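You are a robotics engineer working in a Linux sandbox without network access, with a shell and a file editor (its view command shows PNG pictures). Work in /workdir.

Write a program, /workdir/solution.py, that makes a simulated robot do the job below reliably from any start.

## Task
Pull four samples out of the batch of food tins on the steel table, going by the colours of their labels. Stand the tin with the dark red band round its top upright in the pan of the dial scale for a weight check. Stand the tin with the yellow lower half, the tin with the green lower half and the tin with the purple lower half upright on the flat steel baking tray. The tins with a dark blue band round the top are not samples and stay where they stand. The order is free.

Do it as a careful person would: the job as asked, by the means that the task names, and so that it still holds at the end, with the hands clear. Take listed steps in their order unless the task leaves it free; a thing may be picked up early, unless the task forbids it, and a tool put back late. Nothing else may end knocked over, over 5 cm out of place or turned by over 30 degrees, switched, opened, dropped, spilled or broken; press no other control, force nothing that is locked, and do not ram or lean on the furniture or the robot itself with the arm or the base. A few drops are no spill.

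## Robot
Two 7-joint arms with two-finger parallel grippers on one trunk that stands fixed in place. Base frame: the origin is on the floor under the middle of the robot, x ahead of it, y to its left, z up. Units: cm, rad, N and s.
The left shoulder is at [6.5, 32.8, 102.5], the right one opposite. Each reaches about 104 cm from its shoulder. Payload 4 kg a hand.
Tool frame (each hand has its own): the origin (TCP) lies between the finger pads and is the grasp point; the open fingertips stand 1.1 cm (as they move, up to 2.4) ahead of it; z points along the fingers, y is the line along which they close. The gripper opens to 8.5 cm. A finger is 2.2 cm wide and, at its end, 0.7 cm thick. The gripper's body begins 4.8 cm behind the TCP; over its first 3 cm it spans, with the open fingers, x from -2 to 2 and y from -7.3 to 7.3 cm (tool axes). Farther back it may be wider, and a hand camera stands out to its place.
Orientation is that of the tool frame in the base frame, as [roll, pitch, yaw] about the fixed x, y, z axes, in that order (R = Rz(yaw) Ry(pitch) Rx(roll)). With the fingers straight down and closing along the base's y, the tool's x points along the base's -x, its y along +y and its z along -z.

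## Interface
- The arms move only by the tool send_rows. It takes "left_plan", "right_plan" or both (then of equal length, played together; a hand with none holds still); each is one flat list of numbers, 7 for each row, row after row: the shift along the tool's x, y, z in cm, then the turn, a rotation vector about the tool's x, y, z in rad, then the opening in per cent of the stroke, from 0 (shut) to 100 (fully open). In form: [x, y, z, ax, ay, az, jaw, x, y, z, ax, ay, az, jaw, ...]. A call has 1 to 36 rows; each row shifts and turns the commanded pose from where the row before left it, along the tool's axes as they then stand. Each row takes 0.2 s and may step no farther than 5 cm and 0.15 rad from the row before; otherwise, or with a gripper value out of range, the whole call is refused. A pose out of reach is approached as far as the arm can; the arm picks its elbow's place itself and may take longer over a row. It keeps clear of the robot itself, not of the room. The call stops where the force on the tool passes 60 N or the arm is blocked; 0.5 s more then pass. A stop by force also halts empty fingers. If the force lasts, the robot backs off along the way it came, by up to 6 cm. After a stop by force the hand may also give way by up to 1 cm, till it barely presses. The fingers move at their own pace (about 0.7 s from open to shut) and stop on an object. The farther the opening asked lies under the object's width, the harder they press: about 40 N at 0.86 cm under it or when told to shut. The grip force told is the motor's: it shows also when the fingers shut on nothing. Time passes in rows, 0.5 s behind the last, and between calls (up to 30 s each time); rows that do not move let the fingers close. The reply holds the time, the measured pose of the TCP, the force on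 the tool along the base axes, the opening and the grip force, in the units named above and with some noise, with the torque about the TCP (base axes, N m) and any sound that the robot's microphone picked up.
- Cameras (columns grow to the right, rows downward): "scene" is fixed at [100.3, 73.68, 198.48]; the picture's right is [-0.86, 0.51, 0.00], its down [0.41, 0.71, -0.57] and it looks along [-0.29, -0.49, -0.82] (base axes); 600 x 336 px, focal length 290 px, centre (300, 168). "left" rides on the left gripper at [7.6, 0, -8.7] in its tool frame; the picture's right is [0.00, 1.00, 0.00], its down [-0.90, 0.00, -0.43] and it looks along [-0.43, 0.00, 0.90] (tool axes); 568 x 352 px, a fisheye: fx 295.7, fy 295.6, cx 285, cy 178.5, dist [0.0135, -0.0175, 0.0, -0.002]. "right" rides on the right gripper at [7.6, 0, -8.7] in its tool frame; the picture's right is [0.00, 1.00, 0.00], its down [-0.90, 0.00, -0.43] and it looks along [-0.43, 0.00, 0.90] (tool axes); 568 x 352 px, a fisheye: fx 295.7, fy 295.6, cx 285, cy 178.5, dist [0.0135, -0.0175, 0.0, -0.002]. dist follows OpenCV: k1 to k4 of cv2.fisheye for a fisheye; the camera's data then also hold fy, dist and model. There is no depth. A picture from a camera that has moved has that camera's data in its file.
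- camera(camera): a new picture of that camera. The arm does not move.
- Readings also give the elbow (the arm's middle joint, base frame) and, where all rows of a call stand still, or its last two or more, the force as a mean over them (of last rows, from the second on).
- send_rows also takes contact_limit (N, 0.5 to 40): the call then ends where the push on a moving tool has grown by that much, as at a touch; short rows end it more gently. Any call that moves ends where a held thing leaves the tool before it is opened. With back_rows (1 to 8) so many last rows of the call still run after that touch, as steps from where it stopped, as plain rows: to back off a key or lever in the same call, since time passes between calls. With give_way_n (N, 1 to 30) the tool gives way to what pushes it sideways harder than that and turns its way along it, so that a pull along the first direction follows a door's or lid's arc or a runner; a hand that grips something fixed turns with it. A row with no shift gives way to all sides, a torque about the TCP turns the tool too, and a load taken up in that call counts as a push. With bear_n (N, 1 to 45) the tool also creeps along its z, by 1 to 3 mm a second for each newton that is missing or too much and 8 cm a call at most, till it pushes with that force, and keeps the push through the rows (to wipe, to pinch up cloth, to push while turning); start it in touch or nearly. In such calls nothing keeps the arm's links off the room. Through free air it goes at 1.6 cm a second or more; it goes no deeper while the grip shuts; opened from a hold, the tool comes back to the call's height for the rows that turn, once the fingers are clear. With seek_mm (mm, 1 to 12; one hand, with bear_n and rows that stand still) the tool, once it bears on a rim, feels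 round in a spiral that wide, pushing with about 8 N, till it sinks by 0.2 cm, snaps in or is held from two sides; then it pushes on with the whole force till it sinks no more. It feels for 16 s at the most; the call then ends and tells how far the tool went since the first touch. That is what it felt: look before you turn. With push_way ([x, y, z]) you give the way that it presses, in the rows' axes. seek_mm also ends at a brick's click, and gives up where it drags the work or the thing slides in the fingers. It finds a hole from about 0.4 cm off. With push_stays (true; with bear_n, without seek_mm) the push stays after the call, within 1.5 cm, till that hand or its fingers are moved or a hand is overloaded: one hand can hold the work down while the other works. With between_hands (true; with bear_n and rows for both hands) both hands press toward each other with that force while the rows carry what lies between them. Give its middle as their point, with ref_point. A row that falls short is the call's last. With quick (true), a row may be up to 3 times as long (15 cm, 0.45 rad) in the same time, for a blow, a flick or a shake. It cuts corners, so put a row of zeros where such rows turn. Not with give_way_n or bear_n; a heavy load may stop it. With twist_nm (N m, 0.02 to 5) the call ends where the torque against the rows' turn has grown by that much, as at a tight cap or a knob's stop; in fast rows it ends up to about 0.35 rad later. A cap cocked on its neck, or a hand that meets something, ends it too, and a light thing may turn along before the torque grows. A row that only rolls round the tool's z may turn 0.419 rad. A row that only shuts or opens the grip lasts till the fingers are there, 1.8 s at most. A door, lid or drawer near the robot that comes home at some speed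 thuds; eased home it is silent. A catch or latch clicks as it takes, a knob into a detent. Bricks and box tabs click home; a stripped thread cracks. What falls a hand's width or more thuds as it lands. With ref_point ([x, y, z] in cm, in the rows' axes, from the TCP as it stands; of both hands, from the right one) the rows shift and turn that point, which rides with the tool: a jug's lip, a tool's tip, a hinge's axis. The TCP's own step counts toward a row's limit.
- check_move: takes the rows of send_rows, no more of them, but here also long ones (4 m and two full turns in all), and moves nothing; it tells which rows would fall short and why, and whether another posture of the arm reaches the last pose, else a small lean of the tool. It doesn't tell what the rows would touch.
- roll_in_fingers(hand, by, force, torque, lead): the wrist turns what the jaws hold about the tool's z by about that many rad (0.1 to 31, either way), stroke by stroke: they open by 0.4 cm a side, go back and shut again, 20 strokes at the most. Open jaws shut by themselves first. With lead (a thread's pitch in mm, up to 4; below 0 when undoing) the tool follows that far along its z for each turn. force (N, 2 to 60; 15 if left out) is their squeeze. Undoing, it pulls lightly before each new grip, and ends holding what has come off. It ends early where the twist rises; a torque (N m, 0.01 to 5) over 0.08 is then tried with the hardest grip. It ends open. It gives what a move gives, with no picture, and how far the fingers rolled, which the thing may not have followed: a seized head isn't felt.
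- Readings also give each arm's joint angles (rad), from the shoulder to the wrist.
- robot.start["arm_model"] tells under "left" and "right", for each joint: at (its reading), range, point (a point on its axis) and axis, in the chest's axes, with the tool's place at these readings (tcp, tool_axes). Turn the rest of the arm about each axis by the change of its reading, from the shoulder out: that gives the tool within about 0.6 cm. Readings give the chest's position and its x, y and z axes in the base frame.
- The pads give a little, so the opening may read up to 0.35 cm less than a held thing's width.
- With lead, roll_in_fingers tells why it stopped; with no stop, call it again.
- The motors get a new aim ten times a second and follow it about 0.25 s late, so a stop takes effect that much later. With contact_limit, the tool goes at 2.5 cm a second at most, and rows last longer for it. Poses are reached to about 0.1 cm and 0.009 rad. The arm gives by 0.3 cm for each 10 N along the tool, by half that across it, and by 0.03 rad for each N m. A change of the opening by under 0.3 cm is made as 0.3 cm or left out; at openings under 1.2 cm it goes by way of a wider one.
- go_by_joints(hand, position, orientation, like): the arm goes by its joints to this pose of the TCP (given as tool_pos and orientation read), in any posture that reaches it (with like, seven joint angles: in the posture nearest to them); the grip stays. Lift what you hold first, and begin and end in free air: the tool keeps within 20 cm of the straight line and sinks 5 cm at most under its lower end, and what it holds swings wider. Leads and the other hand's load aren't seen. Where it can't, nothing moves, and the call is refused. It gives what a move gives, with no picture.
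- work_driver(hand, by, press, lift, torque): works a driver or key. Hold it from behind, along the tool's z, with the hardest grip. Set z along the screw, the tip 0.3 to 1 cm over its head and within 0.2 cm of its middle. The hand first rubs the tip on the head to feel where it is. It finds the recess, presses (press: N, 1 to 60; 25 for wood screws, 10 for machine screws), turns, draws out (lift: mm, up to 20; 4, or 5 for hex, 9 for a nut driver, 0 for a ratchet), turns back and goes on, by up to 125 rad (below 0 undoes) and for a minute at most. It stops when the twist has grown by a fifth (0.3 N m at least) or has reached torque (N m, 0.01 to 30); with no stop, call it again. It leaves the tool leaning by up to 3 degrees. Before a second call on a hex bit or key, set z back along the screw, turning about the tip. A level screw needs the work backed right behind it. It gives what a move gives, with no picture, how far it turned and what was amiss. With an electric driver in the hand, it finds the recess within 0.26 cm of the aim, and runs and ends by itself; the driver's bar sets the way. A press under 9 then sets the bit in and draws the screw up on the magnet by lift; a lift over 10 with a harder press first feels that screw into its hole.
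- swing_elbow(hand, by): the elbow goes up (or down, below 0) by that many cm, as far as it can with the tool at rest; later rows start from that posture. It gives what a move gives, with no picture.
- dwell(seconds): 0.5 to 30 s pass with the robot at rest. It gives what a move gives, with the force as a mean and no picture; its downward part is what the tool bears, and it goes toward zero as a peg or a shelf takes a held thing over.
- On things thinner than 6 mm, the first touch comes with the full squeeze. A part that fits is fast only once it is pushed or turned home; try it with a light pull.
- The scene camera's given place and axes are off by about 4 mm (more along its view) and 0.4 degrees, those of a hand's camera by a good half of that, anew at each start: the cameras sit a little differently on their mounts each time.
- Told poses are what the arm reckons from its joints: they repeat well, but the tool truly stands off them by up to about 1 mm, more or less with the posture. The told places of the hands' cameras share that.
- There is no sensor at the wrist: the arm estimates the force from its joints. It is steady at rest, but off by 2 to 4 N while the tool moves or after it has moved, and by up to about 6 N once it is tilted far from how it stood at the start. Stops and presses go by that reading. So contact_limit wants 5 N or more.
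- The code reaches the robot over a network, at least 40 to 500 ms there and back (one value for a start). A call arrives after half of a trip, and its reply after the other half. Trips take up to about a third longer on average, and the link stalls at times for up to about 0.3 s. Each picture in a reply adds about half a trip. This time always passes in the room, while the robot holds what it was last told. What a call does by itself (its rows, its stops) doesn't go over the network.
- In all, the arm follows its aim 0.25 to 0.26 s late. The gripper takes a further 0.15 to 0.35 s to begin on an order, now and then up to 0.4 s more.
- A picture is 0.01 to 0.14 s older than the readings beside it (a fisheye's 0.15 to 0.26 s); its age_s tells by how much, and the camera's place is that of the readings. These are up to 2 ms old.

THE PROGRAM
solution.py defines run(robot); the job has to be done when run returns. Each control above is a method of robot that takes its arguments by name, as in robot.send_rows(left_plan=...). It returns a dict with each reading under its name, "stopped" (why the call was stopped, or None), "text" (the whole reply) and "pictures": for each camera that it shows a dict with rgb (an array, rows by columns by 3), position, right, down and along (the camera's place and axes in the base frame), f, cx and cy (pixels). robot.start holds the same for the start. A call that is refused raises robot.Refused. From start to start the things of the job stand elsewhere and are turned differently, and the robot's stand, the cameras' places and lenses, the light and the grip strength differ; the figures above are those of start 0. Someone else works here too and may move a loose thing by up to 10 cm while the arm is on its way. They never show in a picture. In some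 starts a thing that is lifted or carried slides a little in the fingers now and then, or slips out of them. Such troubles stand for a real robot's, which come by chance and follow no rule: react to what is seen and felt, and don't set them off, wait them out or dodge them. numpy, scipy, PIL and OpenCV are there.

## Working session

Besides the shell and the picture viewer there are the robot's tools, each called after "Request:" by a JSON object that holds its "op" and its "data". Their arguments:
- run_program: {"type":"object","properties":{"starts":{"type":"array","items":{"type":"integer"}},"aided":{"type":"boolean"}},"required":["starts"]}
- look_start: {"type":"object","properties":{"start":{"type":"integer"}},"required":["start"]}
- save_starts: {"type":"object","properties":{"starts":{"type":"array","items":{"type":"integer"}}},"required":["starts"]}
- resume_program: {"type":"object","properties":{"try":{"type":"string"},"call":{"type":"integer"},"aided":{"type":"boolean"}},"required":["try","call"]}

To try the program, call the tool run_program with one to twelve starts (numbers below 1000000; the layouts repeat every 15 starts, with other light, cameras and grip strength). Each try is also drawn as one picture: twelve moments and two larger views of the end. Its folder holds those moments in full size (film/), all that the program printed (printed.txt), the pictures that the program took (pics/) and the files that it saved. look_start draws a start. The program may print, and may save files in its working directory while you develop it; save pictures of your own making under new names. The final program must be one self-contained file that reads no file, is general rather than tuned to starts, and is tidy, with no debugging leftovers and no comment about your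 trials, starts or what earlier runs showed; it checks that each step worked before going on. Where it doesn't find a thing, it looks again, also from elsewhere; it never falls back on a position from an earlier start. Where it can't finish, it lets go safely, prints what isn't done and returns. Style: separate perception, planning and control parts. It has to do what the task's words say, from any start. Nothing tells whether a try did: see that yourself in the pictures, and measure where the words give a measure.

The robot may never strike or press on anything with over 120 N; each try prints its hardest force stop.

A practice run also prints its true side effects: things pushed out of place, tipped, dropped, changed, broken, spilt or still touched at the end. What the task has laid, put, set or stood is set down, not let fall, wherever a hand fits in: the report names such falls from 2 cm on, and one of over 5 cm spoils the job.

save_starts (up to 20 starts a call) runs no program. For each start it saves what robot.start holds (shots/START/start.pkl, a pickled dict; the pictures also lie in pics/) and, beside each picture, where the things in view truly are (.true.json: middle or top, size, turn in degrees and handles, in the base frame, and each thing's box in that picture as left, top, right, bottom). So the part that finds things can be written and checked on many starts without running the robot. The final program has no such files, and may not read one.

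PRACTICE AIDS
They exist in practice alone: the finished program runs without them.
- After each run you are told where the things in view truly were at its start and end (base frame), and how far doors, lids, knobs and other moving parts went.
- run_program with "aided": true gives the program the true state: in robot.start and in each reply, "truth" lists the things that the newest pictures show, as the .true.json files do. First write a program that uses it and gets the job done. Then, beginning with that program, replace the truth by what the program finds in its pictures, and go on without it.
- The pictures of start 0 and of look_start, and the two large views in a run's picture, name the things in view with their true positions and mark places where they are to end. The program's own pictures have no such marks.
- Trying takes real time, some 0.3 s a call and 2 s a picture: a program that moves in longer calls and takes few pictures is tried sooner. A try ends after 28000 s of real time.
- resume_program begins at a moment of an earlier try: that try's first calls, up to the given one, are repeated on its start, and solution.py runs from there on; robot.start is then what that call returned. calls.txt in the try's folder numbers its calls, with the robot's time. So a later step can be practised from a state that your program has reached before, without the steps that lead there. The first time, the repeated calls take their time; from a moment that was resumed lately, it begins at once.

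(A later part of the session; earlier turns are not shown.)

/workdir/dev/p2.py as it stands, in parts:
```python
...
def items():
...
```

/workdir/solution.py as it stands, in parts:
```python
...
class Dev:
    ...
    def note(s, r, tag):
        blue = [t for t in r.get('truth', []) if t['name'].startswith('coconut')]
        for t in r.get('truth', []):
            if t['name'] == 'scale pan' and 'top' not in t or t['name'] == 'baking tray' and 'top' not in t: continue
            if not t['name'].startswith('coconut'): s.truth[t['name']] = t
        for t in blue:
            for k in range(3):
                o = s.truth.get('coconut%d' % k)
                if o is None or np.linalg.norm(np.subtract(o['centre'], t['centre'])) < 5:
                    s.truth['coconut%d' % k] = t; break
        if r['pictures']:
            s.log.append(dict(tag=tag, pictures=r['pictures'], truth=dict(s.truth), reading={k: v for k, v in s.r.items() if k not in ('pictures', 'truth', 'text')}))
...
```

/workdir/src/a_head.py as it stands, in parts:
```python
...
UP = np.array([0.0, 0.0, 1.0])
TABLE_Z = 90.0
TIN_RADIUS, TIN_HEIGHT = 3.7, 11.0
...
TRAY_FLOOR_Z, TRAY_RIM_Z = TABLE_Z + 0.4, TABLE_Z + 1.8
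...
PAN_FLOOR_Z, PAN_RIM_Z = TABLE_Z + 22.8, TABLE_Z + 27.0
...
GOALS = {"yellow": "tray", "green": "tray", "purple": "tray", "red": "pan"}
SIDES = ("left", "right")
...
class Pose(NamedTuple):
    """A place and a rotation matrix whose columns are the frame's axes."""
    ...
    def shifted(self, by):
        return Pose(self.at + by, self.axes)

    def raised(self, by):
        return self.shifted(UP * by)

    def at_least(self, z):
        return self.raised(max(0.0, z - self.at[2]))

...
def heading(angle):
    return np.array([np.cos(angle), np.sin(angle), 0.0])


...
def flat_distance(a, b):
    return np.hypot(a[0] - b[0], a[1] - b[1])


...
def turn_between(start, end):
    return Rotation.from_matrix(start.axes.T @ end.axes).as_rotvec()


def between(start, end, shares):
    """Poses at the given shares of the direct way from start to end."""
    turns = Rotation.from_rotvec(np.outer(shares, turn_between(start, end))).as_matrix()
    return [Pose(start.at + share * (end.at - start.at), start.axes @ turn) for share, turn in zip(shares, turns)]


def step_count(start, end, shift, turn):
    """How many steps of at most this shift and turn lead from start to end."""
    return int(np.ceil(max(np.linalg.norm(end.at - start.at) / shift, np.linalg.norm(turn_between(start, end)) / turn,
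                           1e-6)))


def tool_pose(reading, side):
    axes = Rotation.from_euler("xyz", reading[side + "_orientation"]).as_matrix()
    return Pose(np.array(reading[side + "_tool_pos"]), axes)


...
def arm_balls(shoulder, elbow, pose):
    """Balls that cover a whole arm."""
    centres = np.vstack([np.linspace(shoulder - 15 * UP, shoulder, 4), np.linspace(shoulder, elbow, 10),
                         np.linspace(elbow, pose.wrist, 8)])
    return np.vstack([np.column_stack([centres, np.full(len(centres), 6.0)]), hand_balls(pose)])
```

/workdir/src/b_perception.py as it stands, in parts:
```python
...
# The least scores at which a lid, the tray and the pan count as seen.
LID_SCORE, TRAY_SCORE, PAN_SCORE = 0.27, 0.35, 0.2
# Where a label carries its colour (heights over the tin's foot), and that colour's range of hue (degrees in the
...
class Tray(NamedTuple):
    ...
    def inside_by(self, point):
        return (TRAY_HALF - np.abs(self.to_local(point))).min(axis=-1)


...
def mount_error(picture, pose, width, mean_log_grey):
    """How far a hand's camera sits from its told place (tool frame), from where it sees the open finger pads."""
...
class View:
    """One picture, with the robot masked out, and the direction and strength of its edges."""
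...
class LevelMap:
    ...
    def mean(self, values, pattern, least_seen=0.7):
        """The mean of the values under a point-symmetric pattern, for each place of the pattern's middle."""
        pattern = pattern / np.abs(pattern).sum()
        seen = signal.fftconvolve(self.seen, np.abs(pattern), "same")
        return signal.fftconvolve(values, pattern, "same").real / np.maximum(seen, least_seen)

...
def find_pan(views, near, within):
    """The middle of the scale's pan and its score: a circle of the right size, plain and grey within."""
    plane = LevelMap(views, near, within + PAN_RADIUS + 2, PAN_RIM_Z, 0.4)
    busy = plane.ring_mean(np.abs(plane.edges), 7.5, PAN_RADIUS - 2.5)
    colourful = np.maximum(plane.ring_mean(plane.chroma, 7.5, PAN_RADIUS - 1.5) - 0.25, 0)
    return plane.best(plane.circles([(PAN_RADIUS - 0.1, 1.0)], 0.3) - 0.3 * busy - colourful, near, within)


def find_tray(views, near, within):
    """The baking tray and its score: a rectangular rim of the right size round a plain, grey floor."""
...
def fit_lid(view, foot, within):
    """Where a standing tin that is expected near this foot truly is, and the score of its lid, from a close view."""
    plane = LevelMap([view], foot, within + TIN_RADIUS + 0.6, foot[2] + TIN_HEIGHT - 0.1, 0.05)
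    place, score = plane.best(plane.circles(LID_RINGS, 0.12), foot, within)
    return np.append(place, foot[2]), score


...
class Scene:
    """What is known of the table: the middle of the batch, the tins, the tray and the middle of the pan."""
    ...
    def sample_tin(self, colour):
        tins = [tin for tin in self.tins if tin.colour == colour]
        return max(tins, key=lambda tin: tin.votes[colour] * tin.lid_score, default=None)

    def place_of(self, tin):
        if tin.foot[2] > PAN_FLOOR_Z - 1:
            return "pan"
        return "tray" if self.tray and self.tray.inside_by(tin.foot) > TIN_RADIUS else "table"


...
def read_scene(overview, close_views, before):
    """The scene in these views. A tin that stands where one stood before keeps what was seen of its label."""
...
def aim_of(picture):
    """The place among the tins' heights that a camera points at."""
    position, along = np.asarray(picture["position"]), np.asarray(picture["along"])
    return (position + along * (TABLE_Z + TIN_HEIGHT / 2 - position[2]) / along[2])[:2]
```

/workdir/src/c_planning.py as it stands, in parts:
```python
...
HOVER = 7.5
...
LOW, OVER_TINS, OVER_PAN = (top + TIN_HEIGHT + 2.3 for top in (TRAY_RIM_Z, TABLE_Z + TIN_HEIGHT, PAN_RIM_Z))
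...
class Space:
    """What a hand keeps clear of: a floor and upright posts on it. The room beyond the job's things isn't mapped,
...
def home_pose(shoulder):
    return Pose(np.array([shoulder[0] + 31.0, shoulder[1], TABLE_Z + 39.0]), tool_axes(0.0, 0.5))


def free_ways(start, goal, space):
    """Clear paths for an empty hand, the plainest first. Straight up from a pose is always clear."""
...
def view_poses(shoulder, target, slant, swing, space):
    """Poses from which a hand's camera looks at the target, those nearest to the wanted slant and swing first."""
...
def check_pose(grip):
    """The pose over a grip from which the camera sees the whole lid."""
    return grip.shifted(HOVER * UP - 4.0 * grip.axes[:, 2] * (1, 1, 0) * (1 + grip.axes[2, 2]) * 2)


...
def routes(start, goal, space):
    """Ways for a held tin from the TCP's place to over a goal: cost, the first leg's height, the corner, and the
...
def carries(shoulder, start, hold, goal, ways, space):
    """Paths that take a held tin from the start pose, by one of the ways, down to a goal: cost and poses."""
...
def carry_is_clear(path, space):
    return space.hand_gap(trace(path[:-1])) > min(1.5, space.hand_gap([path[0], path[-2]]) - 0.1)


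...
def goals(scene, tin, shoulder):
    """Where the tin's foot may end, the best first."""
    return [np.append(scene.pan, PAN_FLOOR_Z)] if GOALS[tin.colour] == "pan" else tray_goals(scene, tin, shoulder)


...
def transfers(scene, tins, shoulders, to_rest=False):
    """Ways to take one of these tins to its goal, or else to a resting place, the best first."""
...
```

```bash
cd /workdir; cat > src/d_control.py <<'E'
# ======================================================================================================================
# Control
# ======================================================================================================================

OPEN, SHUT = 100, 0
MOST_ROWS = 36
EASY_POSTURE = [0.0, 0.0, 0.0, 1.5, 0.0, 1.3, 0.0]


class Trouble(Exception):
    """A step didn't go as planned, so the table has to be looked at anew."""


class Arm:
    """One arm with its gripper and camera."""

    def __init__(self, rig, side):
        self.rig, self.robot, self.side = rig, rig.robot, side
        self.shoulder = np.add(rig.reading["arm_model"][side]["point"][1], rig.reading["chest position"])
        self.home = home_pose(self.shoulder)
        self.jaw = OPEN
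        self.open_hand_pictures = []

    @property
    def pose(self):
        return tool_pose(self.rig.reading, self.side)

    @property
    def width(self):
        return self.rig.reading[self.side + "_width"]

    @property
    def holds_tin(self):
        return self.jaw == SHUT and abs(self.width - 2 * TIN_RADIUS) < 0.7

    @property
    def balls(self):
        return arm_balls(self.shoulder, np.array(self.rig.reading[self.side + "_elbow"]), self.pose)

    def _plan(self, poses):
        rows = [(*(start.axes.T @ (end.at - start.at)), *turn_between(start, end), self.jaw)
                for start, end in zip(poses, poses[1:])]
        return {self.side + "_plan": [float(value) for row in rows for value in row]}

    def _send(self, poses, **guards):
        """Plays the steps between these poses; gives why they were stopped, if they were."""
        for first in range(0, len(poses) - 1, MOST_ROWS):
            self.rig.reading = self.robot.send_rows(**self._plan(poses[first:first + MOST_ROWS + 1]), **guards)
            if self.rig.reading["stopped"]:
                return self.rig.reading["stopped"]
        return None

    def reaches(self, path):
        try:
            return "short" not in self.robot.check_move(**self._plan([self.pose] + path))["text"]
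        except self.robot.Refused:
            return False

    def move(self, path, step=4.0):
        """Goes along the path, easing in and out of each leg, and comes to rest at its end."""
        poses = [self.pose]
        for end in path:
            count = step_count(poses[-1], end, step, 0.13)
            if step_count(poses[-1], end, 0.1, 0.01) > 1:
                speeds = np.r_[1 / 3, 2 / 3, np.ones(count - 1), 2 / 3, 1 / 3]
                poses += between(poses[-1], end, np.cumsum(speeds) / speeds.sum())
        stopped = self._send(poses + poses[-1:])
        if stopped or np.linalg.norm(self.pose.at - path[-1].at) > 1.5:
            raise Trouble(f"the {self.side} hand didn't get where it was going ({stopped or 'out of reach'})")

    def feel_to(self, end, step, limit):
        """Creeps to a pose; tells whether it touched something on the way."""
        shares = np.linspace(0, 1, step_count(self.pose, end, step, 0.05) + 1)
        return bool(self._send(between(self.pose, end, shares), contact_limit=limit))

    def set_jaw(self, jaw):
        self.jaw = jaw
        self._send([self.pose, self.pose])

    def unwind(self):
        """Takes an easy posture at home, far from the joints' ends."""
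        goal = {"hand": self.side, "position": self.home.at.tolist(),
                "orientation": Rotation.from_matrix(self.home.axes).as_euler("xyz").tolist()}
        for posture in ({"like": EASY_POSTURE}, {}):
            try:
                self.rig.reading = self.robot.go_by_joints(**goal, **posture)
                return
            except self.robot.Refused:
                continue

    def travel(self, goal, space, then=()):
        """Takes the empty hand to the goal, if it has a clear way there from which the further poses are in reach."""
        for way in islice(free_ways(self.pose, goal, space), 3):
            if self.reaches(way + list(then)):
                self.move(way)
                return True
        return False

    def go_home(self, space):
        if not self.travel(self.home, space) and not self.travel(Pose(self.home.at, self.pose.axes), space):
            self.move([Pose(self.home.at, self.pose.axes)])
        self.unwind()

    def look(self):
        """A view from the hand's camera, whose mount is calibrated on the open fingers."""
        picture = self.robot.camera(camera=self.side)["pictures"][self.side]
        if self.jaw == OPEN:
            self.open_hand_pictures.append(np.log(picture["rgb"].mean(axis=2, dtype=np.float32) + 20))
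            self.camera_error = mount_error(picture, self.pose, self.width, np.mean(self.open_hand_pictures, axis=0))
        picture = dict(picture, position=picture["position"] + self.pose.axes @ self.camera_error)
        return View(picture, self.rig.balls)


class Rig:
    """The robot with its latest readings. One arm works at a time, while the other waits at home."""

    def __init__(self, robot):
        self.robot, self.reading = robot, robot.start
        self.arms = {side: Arm(self, side) for side in SIDES}
        self.shoulders = {side: arm.shoulder for side, arm in self.arms.items()}
        self.working = None

    @property
    def balls(self):
        """Balls that cover both arms and what they hold."""
        held = [np.append(arm.pose.at - drop * UP, TIN_RADIUS + 1.2)
                for arm in self.arms.values() if arm.holds_tin for drop in (-2.0, 1.5, 5.0, 8.5)]
        return np.vstack([arm.balls for arm in self.arms.values()] + held)

    def get_ready(self):
        for arm in self.arms.values():
            arm.move([Pose(arm.home.at, arm.pose.axes)])
            arm.unwind()

    def take(self, side, space):
        """The arm of that side, with the other one out of its way."""
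        if self.working not in (None, self.arms[side]):
            self.park(space)
        self.working = self.arms[side]
        return self.working

    def park(self, space):
        if self.working:
            self.working.go_home(space)
        self.working = None

    def overview(self):
        return View(self.robot.camera(camera="scene")["pictures"]["scene"], self.balls)
E
sed -i 's/        self.open_hand_pictures = \[\]/        self.open_hand_pictures, self.camera_error = [], np.zeros(3)/' src/d_control.py
cat > src/e_job.py <<'E'
# ======================================================================================================================
# The job
# ======================================================================================================================

MOST_ROUNDS = 16
STEEP, OBLIQUE = 0.2, 0.65


class Job:
    """Looks at the table, moves one tin, and so on, till a look finds all samples in their places."""

    def __init__(self, robot):
        self.rig = Rig(robot)
        self.scene = Scene(aim_of(robot.start["pictures"]["scene"]))
        self.set_down = set()
        self.failed_grips = []

    def space(self, **options):
        return Space(self.scene, self.rig.shoulders.values(), **options)

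    def open_colours(self):
        """The samples that aren't seen standing in their places, where a hand has set them down."""
        tins = {colour: self.scene.sample_tin(colour) for colour in GOALS}
        return [colour for colour, tin in tins.items() if not (
            tin and tin.standing and colour in self.set_down and self.scene.place_of(tin) == GOALS[colour])]

    def work(self):
        self.rig.get_ready()
        for round_number in range(MOST_ROUNDS + 1):
            try:
                self.survey(thorough=round_number == 0)
                if not self.open_colours() or round_number == MOST_ROUNDS or not self.move_one():
                    return
            except Trouble as trouble:
                print(f"Looking again: {trouble}.")
                self.let_go()

    def finish(self):
        try:
            self.let_go()
            self.rig.park(self.space(travelling=True))
        except Trouble as trouble:
            print(f"Not parked: {trouble}.")
        for colour in self.open_colours():
            print(f"Not done: the {colour} tin isn't known to stand in the {GOALS[colour]}.")

    # Looking

    def survey(self, thorough):
        before, overview, views = self.scene, self.rig.overview(), []
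        if thorough:
            self.scene = before = read_scene(overview, [], before)
        for aim in self.aims(thorough):
            if self.turn_camera(*aim):
                views.append(self.rig.working.look())
                self.scene = read_scene(overview, views, before)

    def aims(self, thorough):
        """Views to take, as (side, target, slant, swing): the usual ones, then more while anything is missing."""
        near, far = self.sides_by_distance(self.scene.focus)
        if thorough:
            yield far, self.on_batch(), OBLIQUE, 0.0
            yield from self.pan_aims()
            yield near, self.on_batch(), OBLIQUE, 0.0
        yield self.rig.working.side if self.rig.working else near, self.on_batch(), STEEP, 0.0
        if self.scene.tray:
            target = np.append(self.scene.tray.centre, TRAY_RIM_Z + 3.0)
            yield self.sides_by_distance(target)[0], target, 0.45, 0.0
        if not self.scene.sample_tin("red"):
            yield from self.pan_aims()
        for index, (swing, side) in enumerate(product((0.0, -0.7, 0.7, -0.35, 0.35), (near, far))):
            unread = [tin for tin in self.scene.tins if not tin.colour]
            if self.scene.tray is None or self.scene.pan is None or not all(map(self.scene.sample_tin, GOALS)):
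                aside = 18.0 * (index >= 2) * heading(2.4 * index)
                yield side, unread[0].middle if unread and index % 2 else self.on_batch() + aside, OBLIQUE, swing
            elif unread and index < 2:
                yield side, unread[0].middle, OBLIQUE, swing

    def pan_aims(self):
        if self.scene.pan is not None:
            yield self.sides_by_distance(self.scene.pan)[0], np.append(self.scene.pan, PAN_RIM_Z), OBLIQUE, 0.0

    def on_batch(self):
        return np.append(self.scene.focus, TABLE_Z + TIN_HEIGHT / 2)

    def sides_by_distance(self, place):
        return sorted(SIDES, key=lambda side: flat_distance(self.rig.shoulders[side], place))

    def turn_camera(self, side, target, slant, swing):
        space = self.space(travelling=True)
        poses = view_poses(self.rig.shoulders[side], target, slant, swing, space)[:5]
        return any(self.rig.take(side, space).travel(pose, space) for pose in poses)

    # Moving a tin

    def move_one(self):
        """Moves the sample that is easiest to move; tells whether there was any way to."""
        scene = self.scene
        if scene.tray is None or scene.pan is None:
            return False
        tins = [tin for tin in map(scene.sample_tin, self.open_colours()) if tin]
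        for to_rest in (False, True):
            untried = (transfer for transfer in transfers(scene, tins, self.rig.shoulders, to_rest)
                       if all(step_count(transfer.grip, grip, 1.5, 0.2) > 1 for grip in self.failed_grips))
            for transfer in islice(untried, 20):
                if self.approach(transfer):
                    self.carry_out(transfer, to_rest)
                    return True
            self.rig.park(self.space(travelling=True))
        return False

    def approach(self, transfer):
        space = self.space(travelling=True)
        arm = self.rig.take(transfer.side, space)
        return arm.travel(check_pose(transfer.grip), space,
                          then=[transfer.grip.raised(HOVER), transfer.grip, *transfer.carry])

    def carry_out(self, transfer, to_rest):
        arm, tin = self.rig.working, transfer.tin
        grip = self.check_tin(arm, transfer)
        self.pick_up(arm, grip)
        self.set_down.discard(tin.colour)
        carry = [grip.at_least(transfer.carry[0].at[2]), *transfer.carry[1:]]
        arm.move(carry[:-1], step=2.5)
        end = carry[-1] if to_rest else self.check_goal(arm, transfer)
        self.put_down(arm, end)
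        tin.foot, tin.axis = end.at - transfer.hold.height * UP, UP
        self.set_down.add(tin.colour)

    def check_tin(self, arm, transfer):
        """The grip, corrected by a close look at the tin."""
        tin, view = transfer.tin, arm.look()
        foot, score = fit_lid(view, tin.foot, 2.0)
        shift = foot - tin.foot
        if score < CLOSE_LID_SCORE or np.linalg.norm(shift) > 1.5:
            raise Trouble(f"the {tin.colour} tin isn't where it was")
        tin.foot = foot
        return transfer.grip.shifted(shift)

    def pick_up(self, arm, grip):
        arm.move([grip.raised(HOVER - 1.5)])
        if arm.feel_to(grip, step=0.5, limit=8):
            self.failed_grips.append(grip)
            raise Trouble("the hand touched something on its way down")
        arm.set_jaw(SHUT)
        if not arm.holds_tin:
            raise Trouble("the fingers didn't close on a tin")

    def check_goal(self, arm, transfer):
        """The pose that sets the tin down, once a look has shown whether the tray or the pan is still there."""
        scene, end = self.scene, transfer.carry[-1]
        views = [self.rig.overview(), arm.look()]
        if GOALS[transfer.tin.colour] == "pan":
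            pan, score = find_pan(views, scene.pan, 12.0)
            if score < PAN_SCORE or flat_distance(pan, scene.pan) < 1.5:
                return end
            scene.pan = pan
        else:
            tray, score = find_tray(views, scene.tray.centre, 12.0)
            if score < TRAY_SCORE or tray.inside_by(end.at) > TIN_RADIUS + 1.5:
                return end
            scene.tray = tray
        space = self.space(without=transfer.tin)
        for goal in goals(scene, transfer.tin, arm.shoulder):
            ways = routes(arm.pose.at, goal, space)
            for _, path in sorted(carries(arm.shoulder, arm.pose, transfer.hold, goal, ways, space), key=lambda c: c[0]):
                if carry_is_clear(path, space) and arm.reaches(path):
                    arm.move(path[:-1], step=2.5)
                    return path[-1]
        raise Trouble(f"the {GOALS[transfer.tin.colour]} has been moved")

    def put_down(self, arm, end):
        """Lowers the tin till it bears, which is early if it has slid in the fingers, and lets go."""
        for _ in range(6):
            height = arm.pose.at[2]
            if not arm.feel_to(end.raised(-1.5), step=0.3, limit=7):
                raise Trouble("there was nothing under the tin")
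            if not arm.holds_tin:
                raise Trouble("the tin has slipped out")
            if arm.pose.at[2] < end.at[2] + 0.8 or arm.pose.at[2] > height - 0.5:
                break
        arm.set_jaw(OPEN)
        arm.move([end.raised(HOVER)], step=2.0)

    def let_go(self):
        """Leaves the working hand empty and above the tins."""
        arm = self.rig.working
        if arm is None:
            return
        if arm.holds_tin:
            arm.feel_to(arm.pose.raised(TABLE_Z + 5.0 - arm.pose.at[2]), step=0.3, limit=7)
        arm.set_jaw(OPEN)
        arm.move([arm.pose.at_least(LOW + 1.0)], step=2.0)


def run(robot):
    job = Job(robot)
    try:
        job.work()
    except (Trouble, robot.Refused) as trouble:
        print(f"Giving up: {trouble}.")
    job.finish()
E
sed -i 's/^LID_SCORE, TRAY_SCORE, PAN_SCORE = 0.27, 0.35, 0.2/LID_SCORE, CLOSE_LID_SCORE, TRAY_SCORE, PAN_SCORE = 0.27, 0.2, 0.35, 0.2/' src/b_perception.py
cat > dev/hook.py <<'E'


# ---- development hook ----
import pickle as _pickle, time as _time, traceback as _tb, builtins as _b
_LOG, _PICS = [], []
def _f(v): return np.round(np.asarray(v, float), 1).tolist()
def _say(*a): _LOG.append(' '.join(str(x) for x in a))
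def print(*a): _say('PRINT', *a); _b.print(*a)
class _Robot:
    def __init__(s, r): s._r, s.start, s.Refused, s.last = r, r.start, r.Refused, r.start; s.n = 0
    def __getattr__(s, name):
        def call(**kw):
            s.n += 1
            try: r = getattr(s._r, name)(**kw)
            except s.Refused as e: _say('  REFUSED', name, e); raise
            if name == 'camera':
                _PICS.append(dict(n=s.n, tag=_tb.extract_stack()[-3].name, pictures=r['pictures'], truth=r.get('truth'), reading={k: v for k, v in s.last.items() if k not in ('pictures', 'truth', 'text')}))
                _say('  #%d pic%d' % (s.n, len(_PICS) - 1), kw['camera'], _PICS[-1]['tag'])
            elif name == 'check_move':
                if 'short' in r['text']: _say('  #%d check' % s.n, r['text'][:200])
            else:
                s.last = r; h = kw.get('hand') or ('left' if 'left_plan' in kw else 'right')
                _say('  #%d' % s.n, name[:4], r['t'], h[0], _f(r[h + '_tool_pos']), 'F', _f(r[h + '_wrist_force']), 'w', r[h + '_width'], 'q', _f(r[h + '_joint angles']), 'e', _f(r[h + '_elbow']), (r['stopped'] or '')[:75], 'THUD' if 'thud' in r['text'] else '')
            return r
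        return call
def _wrap(name, show):
    f = globals()[name]
    def g(*a, **k):
        r = f(*a, **k); show(r, *a, **k); return r
    globals()[name] = g
_wrap('read_scene', lambda s, o, v, b: _say('   scene', len(v), 'pan', s.pan is not None and _f(s.pan), 'tray', s.tray and (_f(s.tray.centre), round(np.degrees(s.tray.yaw))), ' '.join('%s%s%s/%.2f/%.1f' % ((t.colour or '???')[:3], '' if t.standing else 'LYING%s' % _f(t.axis), _f(t.foot), t.lid_score, max(t.votes.values(), default=0)) for t in s.tins)))
_wrap('fit_lid', lambda r, v, f, *a: _say('   fit_lid', _f(f), np.round(r[0] - f, 2)[:2], '%.2f' % r[1]))
_wrap('find_pan', lambda r, v, n, w: _say('     find_pan', len(v), w, _f(r[0]), '%.2f' % r[1]))
_wrap('find_tray', lambda r, v, n, w: _say('     find_tray', len(v), w, _f(r[0].centre), round(np.degrees(r[0].yaw)), '%.2f' % r[1]))
_co = Job.carry_out
def _carry_out(s, t, *a):
    _say('TRANSFER', t.tin.colour, t.side, a, 'cost %.1f tilt %.0f' % (t.cost, np.degrees(t.hold.tilt)), _f(t.grip.at), [_f(p.at) for p in t.carry]); return _co(s, t, *a)
Job.carry_out = _carry_out
_run = run
def run(robot):
    t0 = _time.process_time(); r = _Robot(robot)
    try: _run(r)
    except Exception: print(_tb.format_exc())
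    finally:
        _b.print('cpu %.0f pics %d t %s' % (_time.process_time() - t0, len(_PICS), r.last['t']))
        open('log.txt', 'w').write('\n'.join(_LOG)); _pickle.dump(_PICS, open('log.pkl', 'wb')); _LOG.clear(); _PICS.clear()
E
cat > dev/build.sh <<'E'
#!/bin/bash
cd /workdir
python - "$@" <<'P'
import sys
parts=[open('src/'+f).read().rstrip('\n') for f in ('a_head.py','b_perception.py','c_planning.py','d_control.py','e_job.py')]
s='\n\n\n'.join(parts)+'\n'
for extra in sys.argv[1:]: s+=open('dev/%s.py'%extra).read()
open('solution.py','w').write(s); compile(s,'solution.py','exec'); print(s.count('\n'),'lines')
P
E
chmod +x dev/build.sh; dev/build.sh hook
```

```text
1111 lines
```

Request:
{"op": "run_program", "data": {"starts": [0,8], "aided": true}}

```text
start 0: the program ran to its end; ended at 503 s after 286 calls; force stops 0; side effects: black cherries tin was let fall 2 cm into its place; picture: runs/007_start0/film.png
truly, at the start (base frame, cm): peach halves tin middle [71.2, 10.7, 95.5], turned -114.0 degrees; scale pan top [83.7, -11.3, 112.8], turned 135.0 degrees; sweetcorn tin middle [60.8, 18.8, 95.5], turned -40.0 degrees; baking tray top [87.6, 42.5, 90.4], turned 47.0 degrees; garden peas tin middle [43.9, 8.6, 95.5], turned 60.0 degrees; black cherries tin middle [57.9, -5.0, 95.5], turned -4.0 degrees; coconut milk tin middle [58.7, -20.5, 95.5], turned 135.0 degrees; coconut milk tin middle [49.5, -11.3, 95.5], turned 135.0 degrees; coconut milk tin middle [40.3, -2.1, 95.5], turned 135.0 degrees
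truly, at the end (base frame, cm): peach halves tin middle [83.0, -12.6, 118.2], turned -118.0 degrees; scale pan top [83.7, -11.3, 112.7], turned 135.0 degrees; sweetcorn tin middle [88.1, 35.1, 95.9], turned -24.0 degrees; baking tray top [87.6, 42.5, 90.4], turned 47.0 degrees; garden peas tin middle [89.5, 52.2, 95.9], turned 125.0 degrees; black cherries tin middle [84.4, 46.8, 95.9], turned 22.0 degrees; coconut milk tin middle [58.7, -20.5, 95.5], turned 135.0 degrees; first aid box door middle [65.1, -36.9, 159.8], turned to 0.0 degrees (shut 0.0, open 110.0); coconut milk tin middle [49.5, -11.3, 95.5], turned 135.0 degrees; fire blanket middle [53.2, -56.1, 162.6], slid to 0.0 (shut 0.0, open 20.0)
truly, parts that move: first aid box door turns from 0 (shut) to 110 (open) degrees: 0 at the start, 0 to 0 on the way, 0 at the end; fire blanket slides from 0 (shut) to 200 (open) mm: 0 at the start, 0 to 0 on the way, 0 at the end; dial scale needle turns from -60 (shut) to 380 (open) degrees: -0 at the start, -0 to 33.4 on the way, 33.4 at the end; dial scale cradle slides from -2 (shut) to 16 (open) mm: -0 at the start, -0 to 1.4 on the way, 1.4 at the end
Looking again: the left hand didn't get where it was going (stopped in row 17 (left hand): the held thing left the tool; the commanded pose is now the measured one).
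Not done: the green tin isn't known to stand in the tray.
Not done: the purple tin isn't known to stand in the tray.
cpu 53 pics 62 t 502.8

start 8: the program ran to its end; ended at 6 s after 1 calls; force stops 0; side effects: none; picture: runs/007_start8/film.png
truly, at the start (base frame, cm): peach halves tin middle [44.6, 50.9, 95.5], turned -14.0 degrees; scale pan top [67.2, 46.2, 112.8], turned -180.0 degrees; sweetcorn tin middle [27.4, 48.4, 95.5], turned 34.0 degrees; baking tray top [34.1, 76.5, 90.4], turned -180.0 degrees; garden peas tin middle [30.8, 32.6, 95.5], turned -9.0 degrees; black cherries tin middle [44.9, 39.5, 95.5], turned -5.0 degrees; baking tray middle [34.1, 76.5, 90.9], turned -180.0 degrees; induction hob front left knob middle [8.6, -50.5, 96.5], turned to 0.0 degrees (shut 0.0, open 170.0); egg middle [53.8, 80.3, 96.6], turned 176.0 degrees; egg middle [56.3, 75.2, 96.6], turned -166.0 degrees; egg middle [58.0, 72.4, 99.5], turned 139.0 degrees; egg middle [55.0, 83.1, 99.9], turned 7.0 degrees
truly, at the end (base frame, cm): peach halves tin middle [44.6, 50.9, 95.5], turned -14.0 degrees; scale pan top [67.2, 46.2, 112.8], turned -180.0 degrees; sweetcorn tin middle [27.4, 48.4, 95.5], turned 34.0 degrees; baking tray top [34.1, 76.5, 90.4], turned -180.0 degrees; garden peas tin middle [30.8, 32.6, 95.5], turned -9.0 degrees; black cherries tin middle [44.9, 39.5, 95.5], turned -5.0 degrees; coconut milk tin middle [30.0, 22.0, 95.5], turned 180.0 degrees; coconut milk tin middle [43.0, 22.0, 95.5], turned 180.0 degrees; scale pan middle [67.2, 46.2, 114.7], turned -180.0 degrees; induction hob front left knob middle [8.6, -50.5, 96.5], turned to 0.0 degrees (shut 0.0, open 170.0); coconut milk tin middle [56.0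, 22.0, 95.5], turned 180.0 degrees; dial scale needle middle [59.1, 54.3, 100.7], turned to -0.0 degrees (shut -60.0, open 380.0); dial scale middle [65.1, 48.3, 99.8], turned -135.0 degrees
truly, parts that move: induction hob front left knob turns from 0 (shut) to 170 (open) degrees: 0 at the start, 0 to 0 on the way, 0 at the end; dial scale needle turns from -60 (shut) to 380 (open) degrees: -0 at the start, -0 to -0 on the way, -0 at the end
Giving up: the left hand didn't get where it was going (out of reach).
Not done: the yellow tin isn't known to stand in the tray.
Not done: the green tin isn't known to stand in the tray.
Not done: the purple tin isn't known to stand in the tray.
Not done: the red tin isn't known to stand in the pan.
cpu 0 pics 0 t 6.4
```

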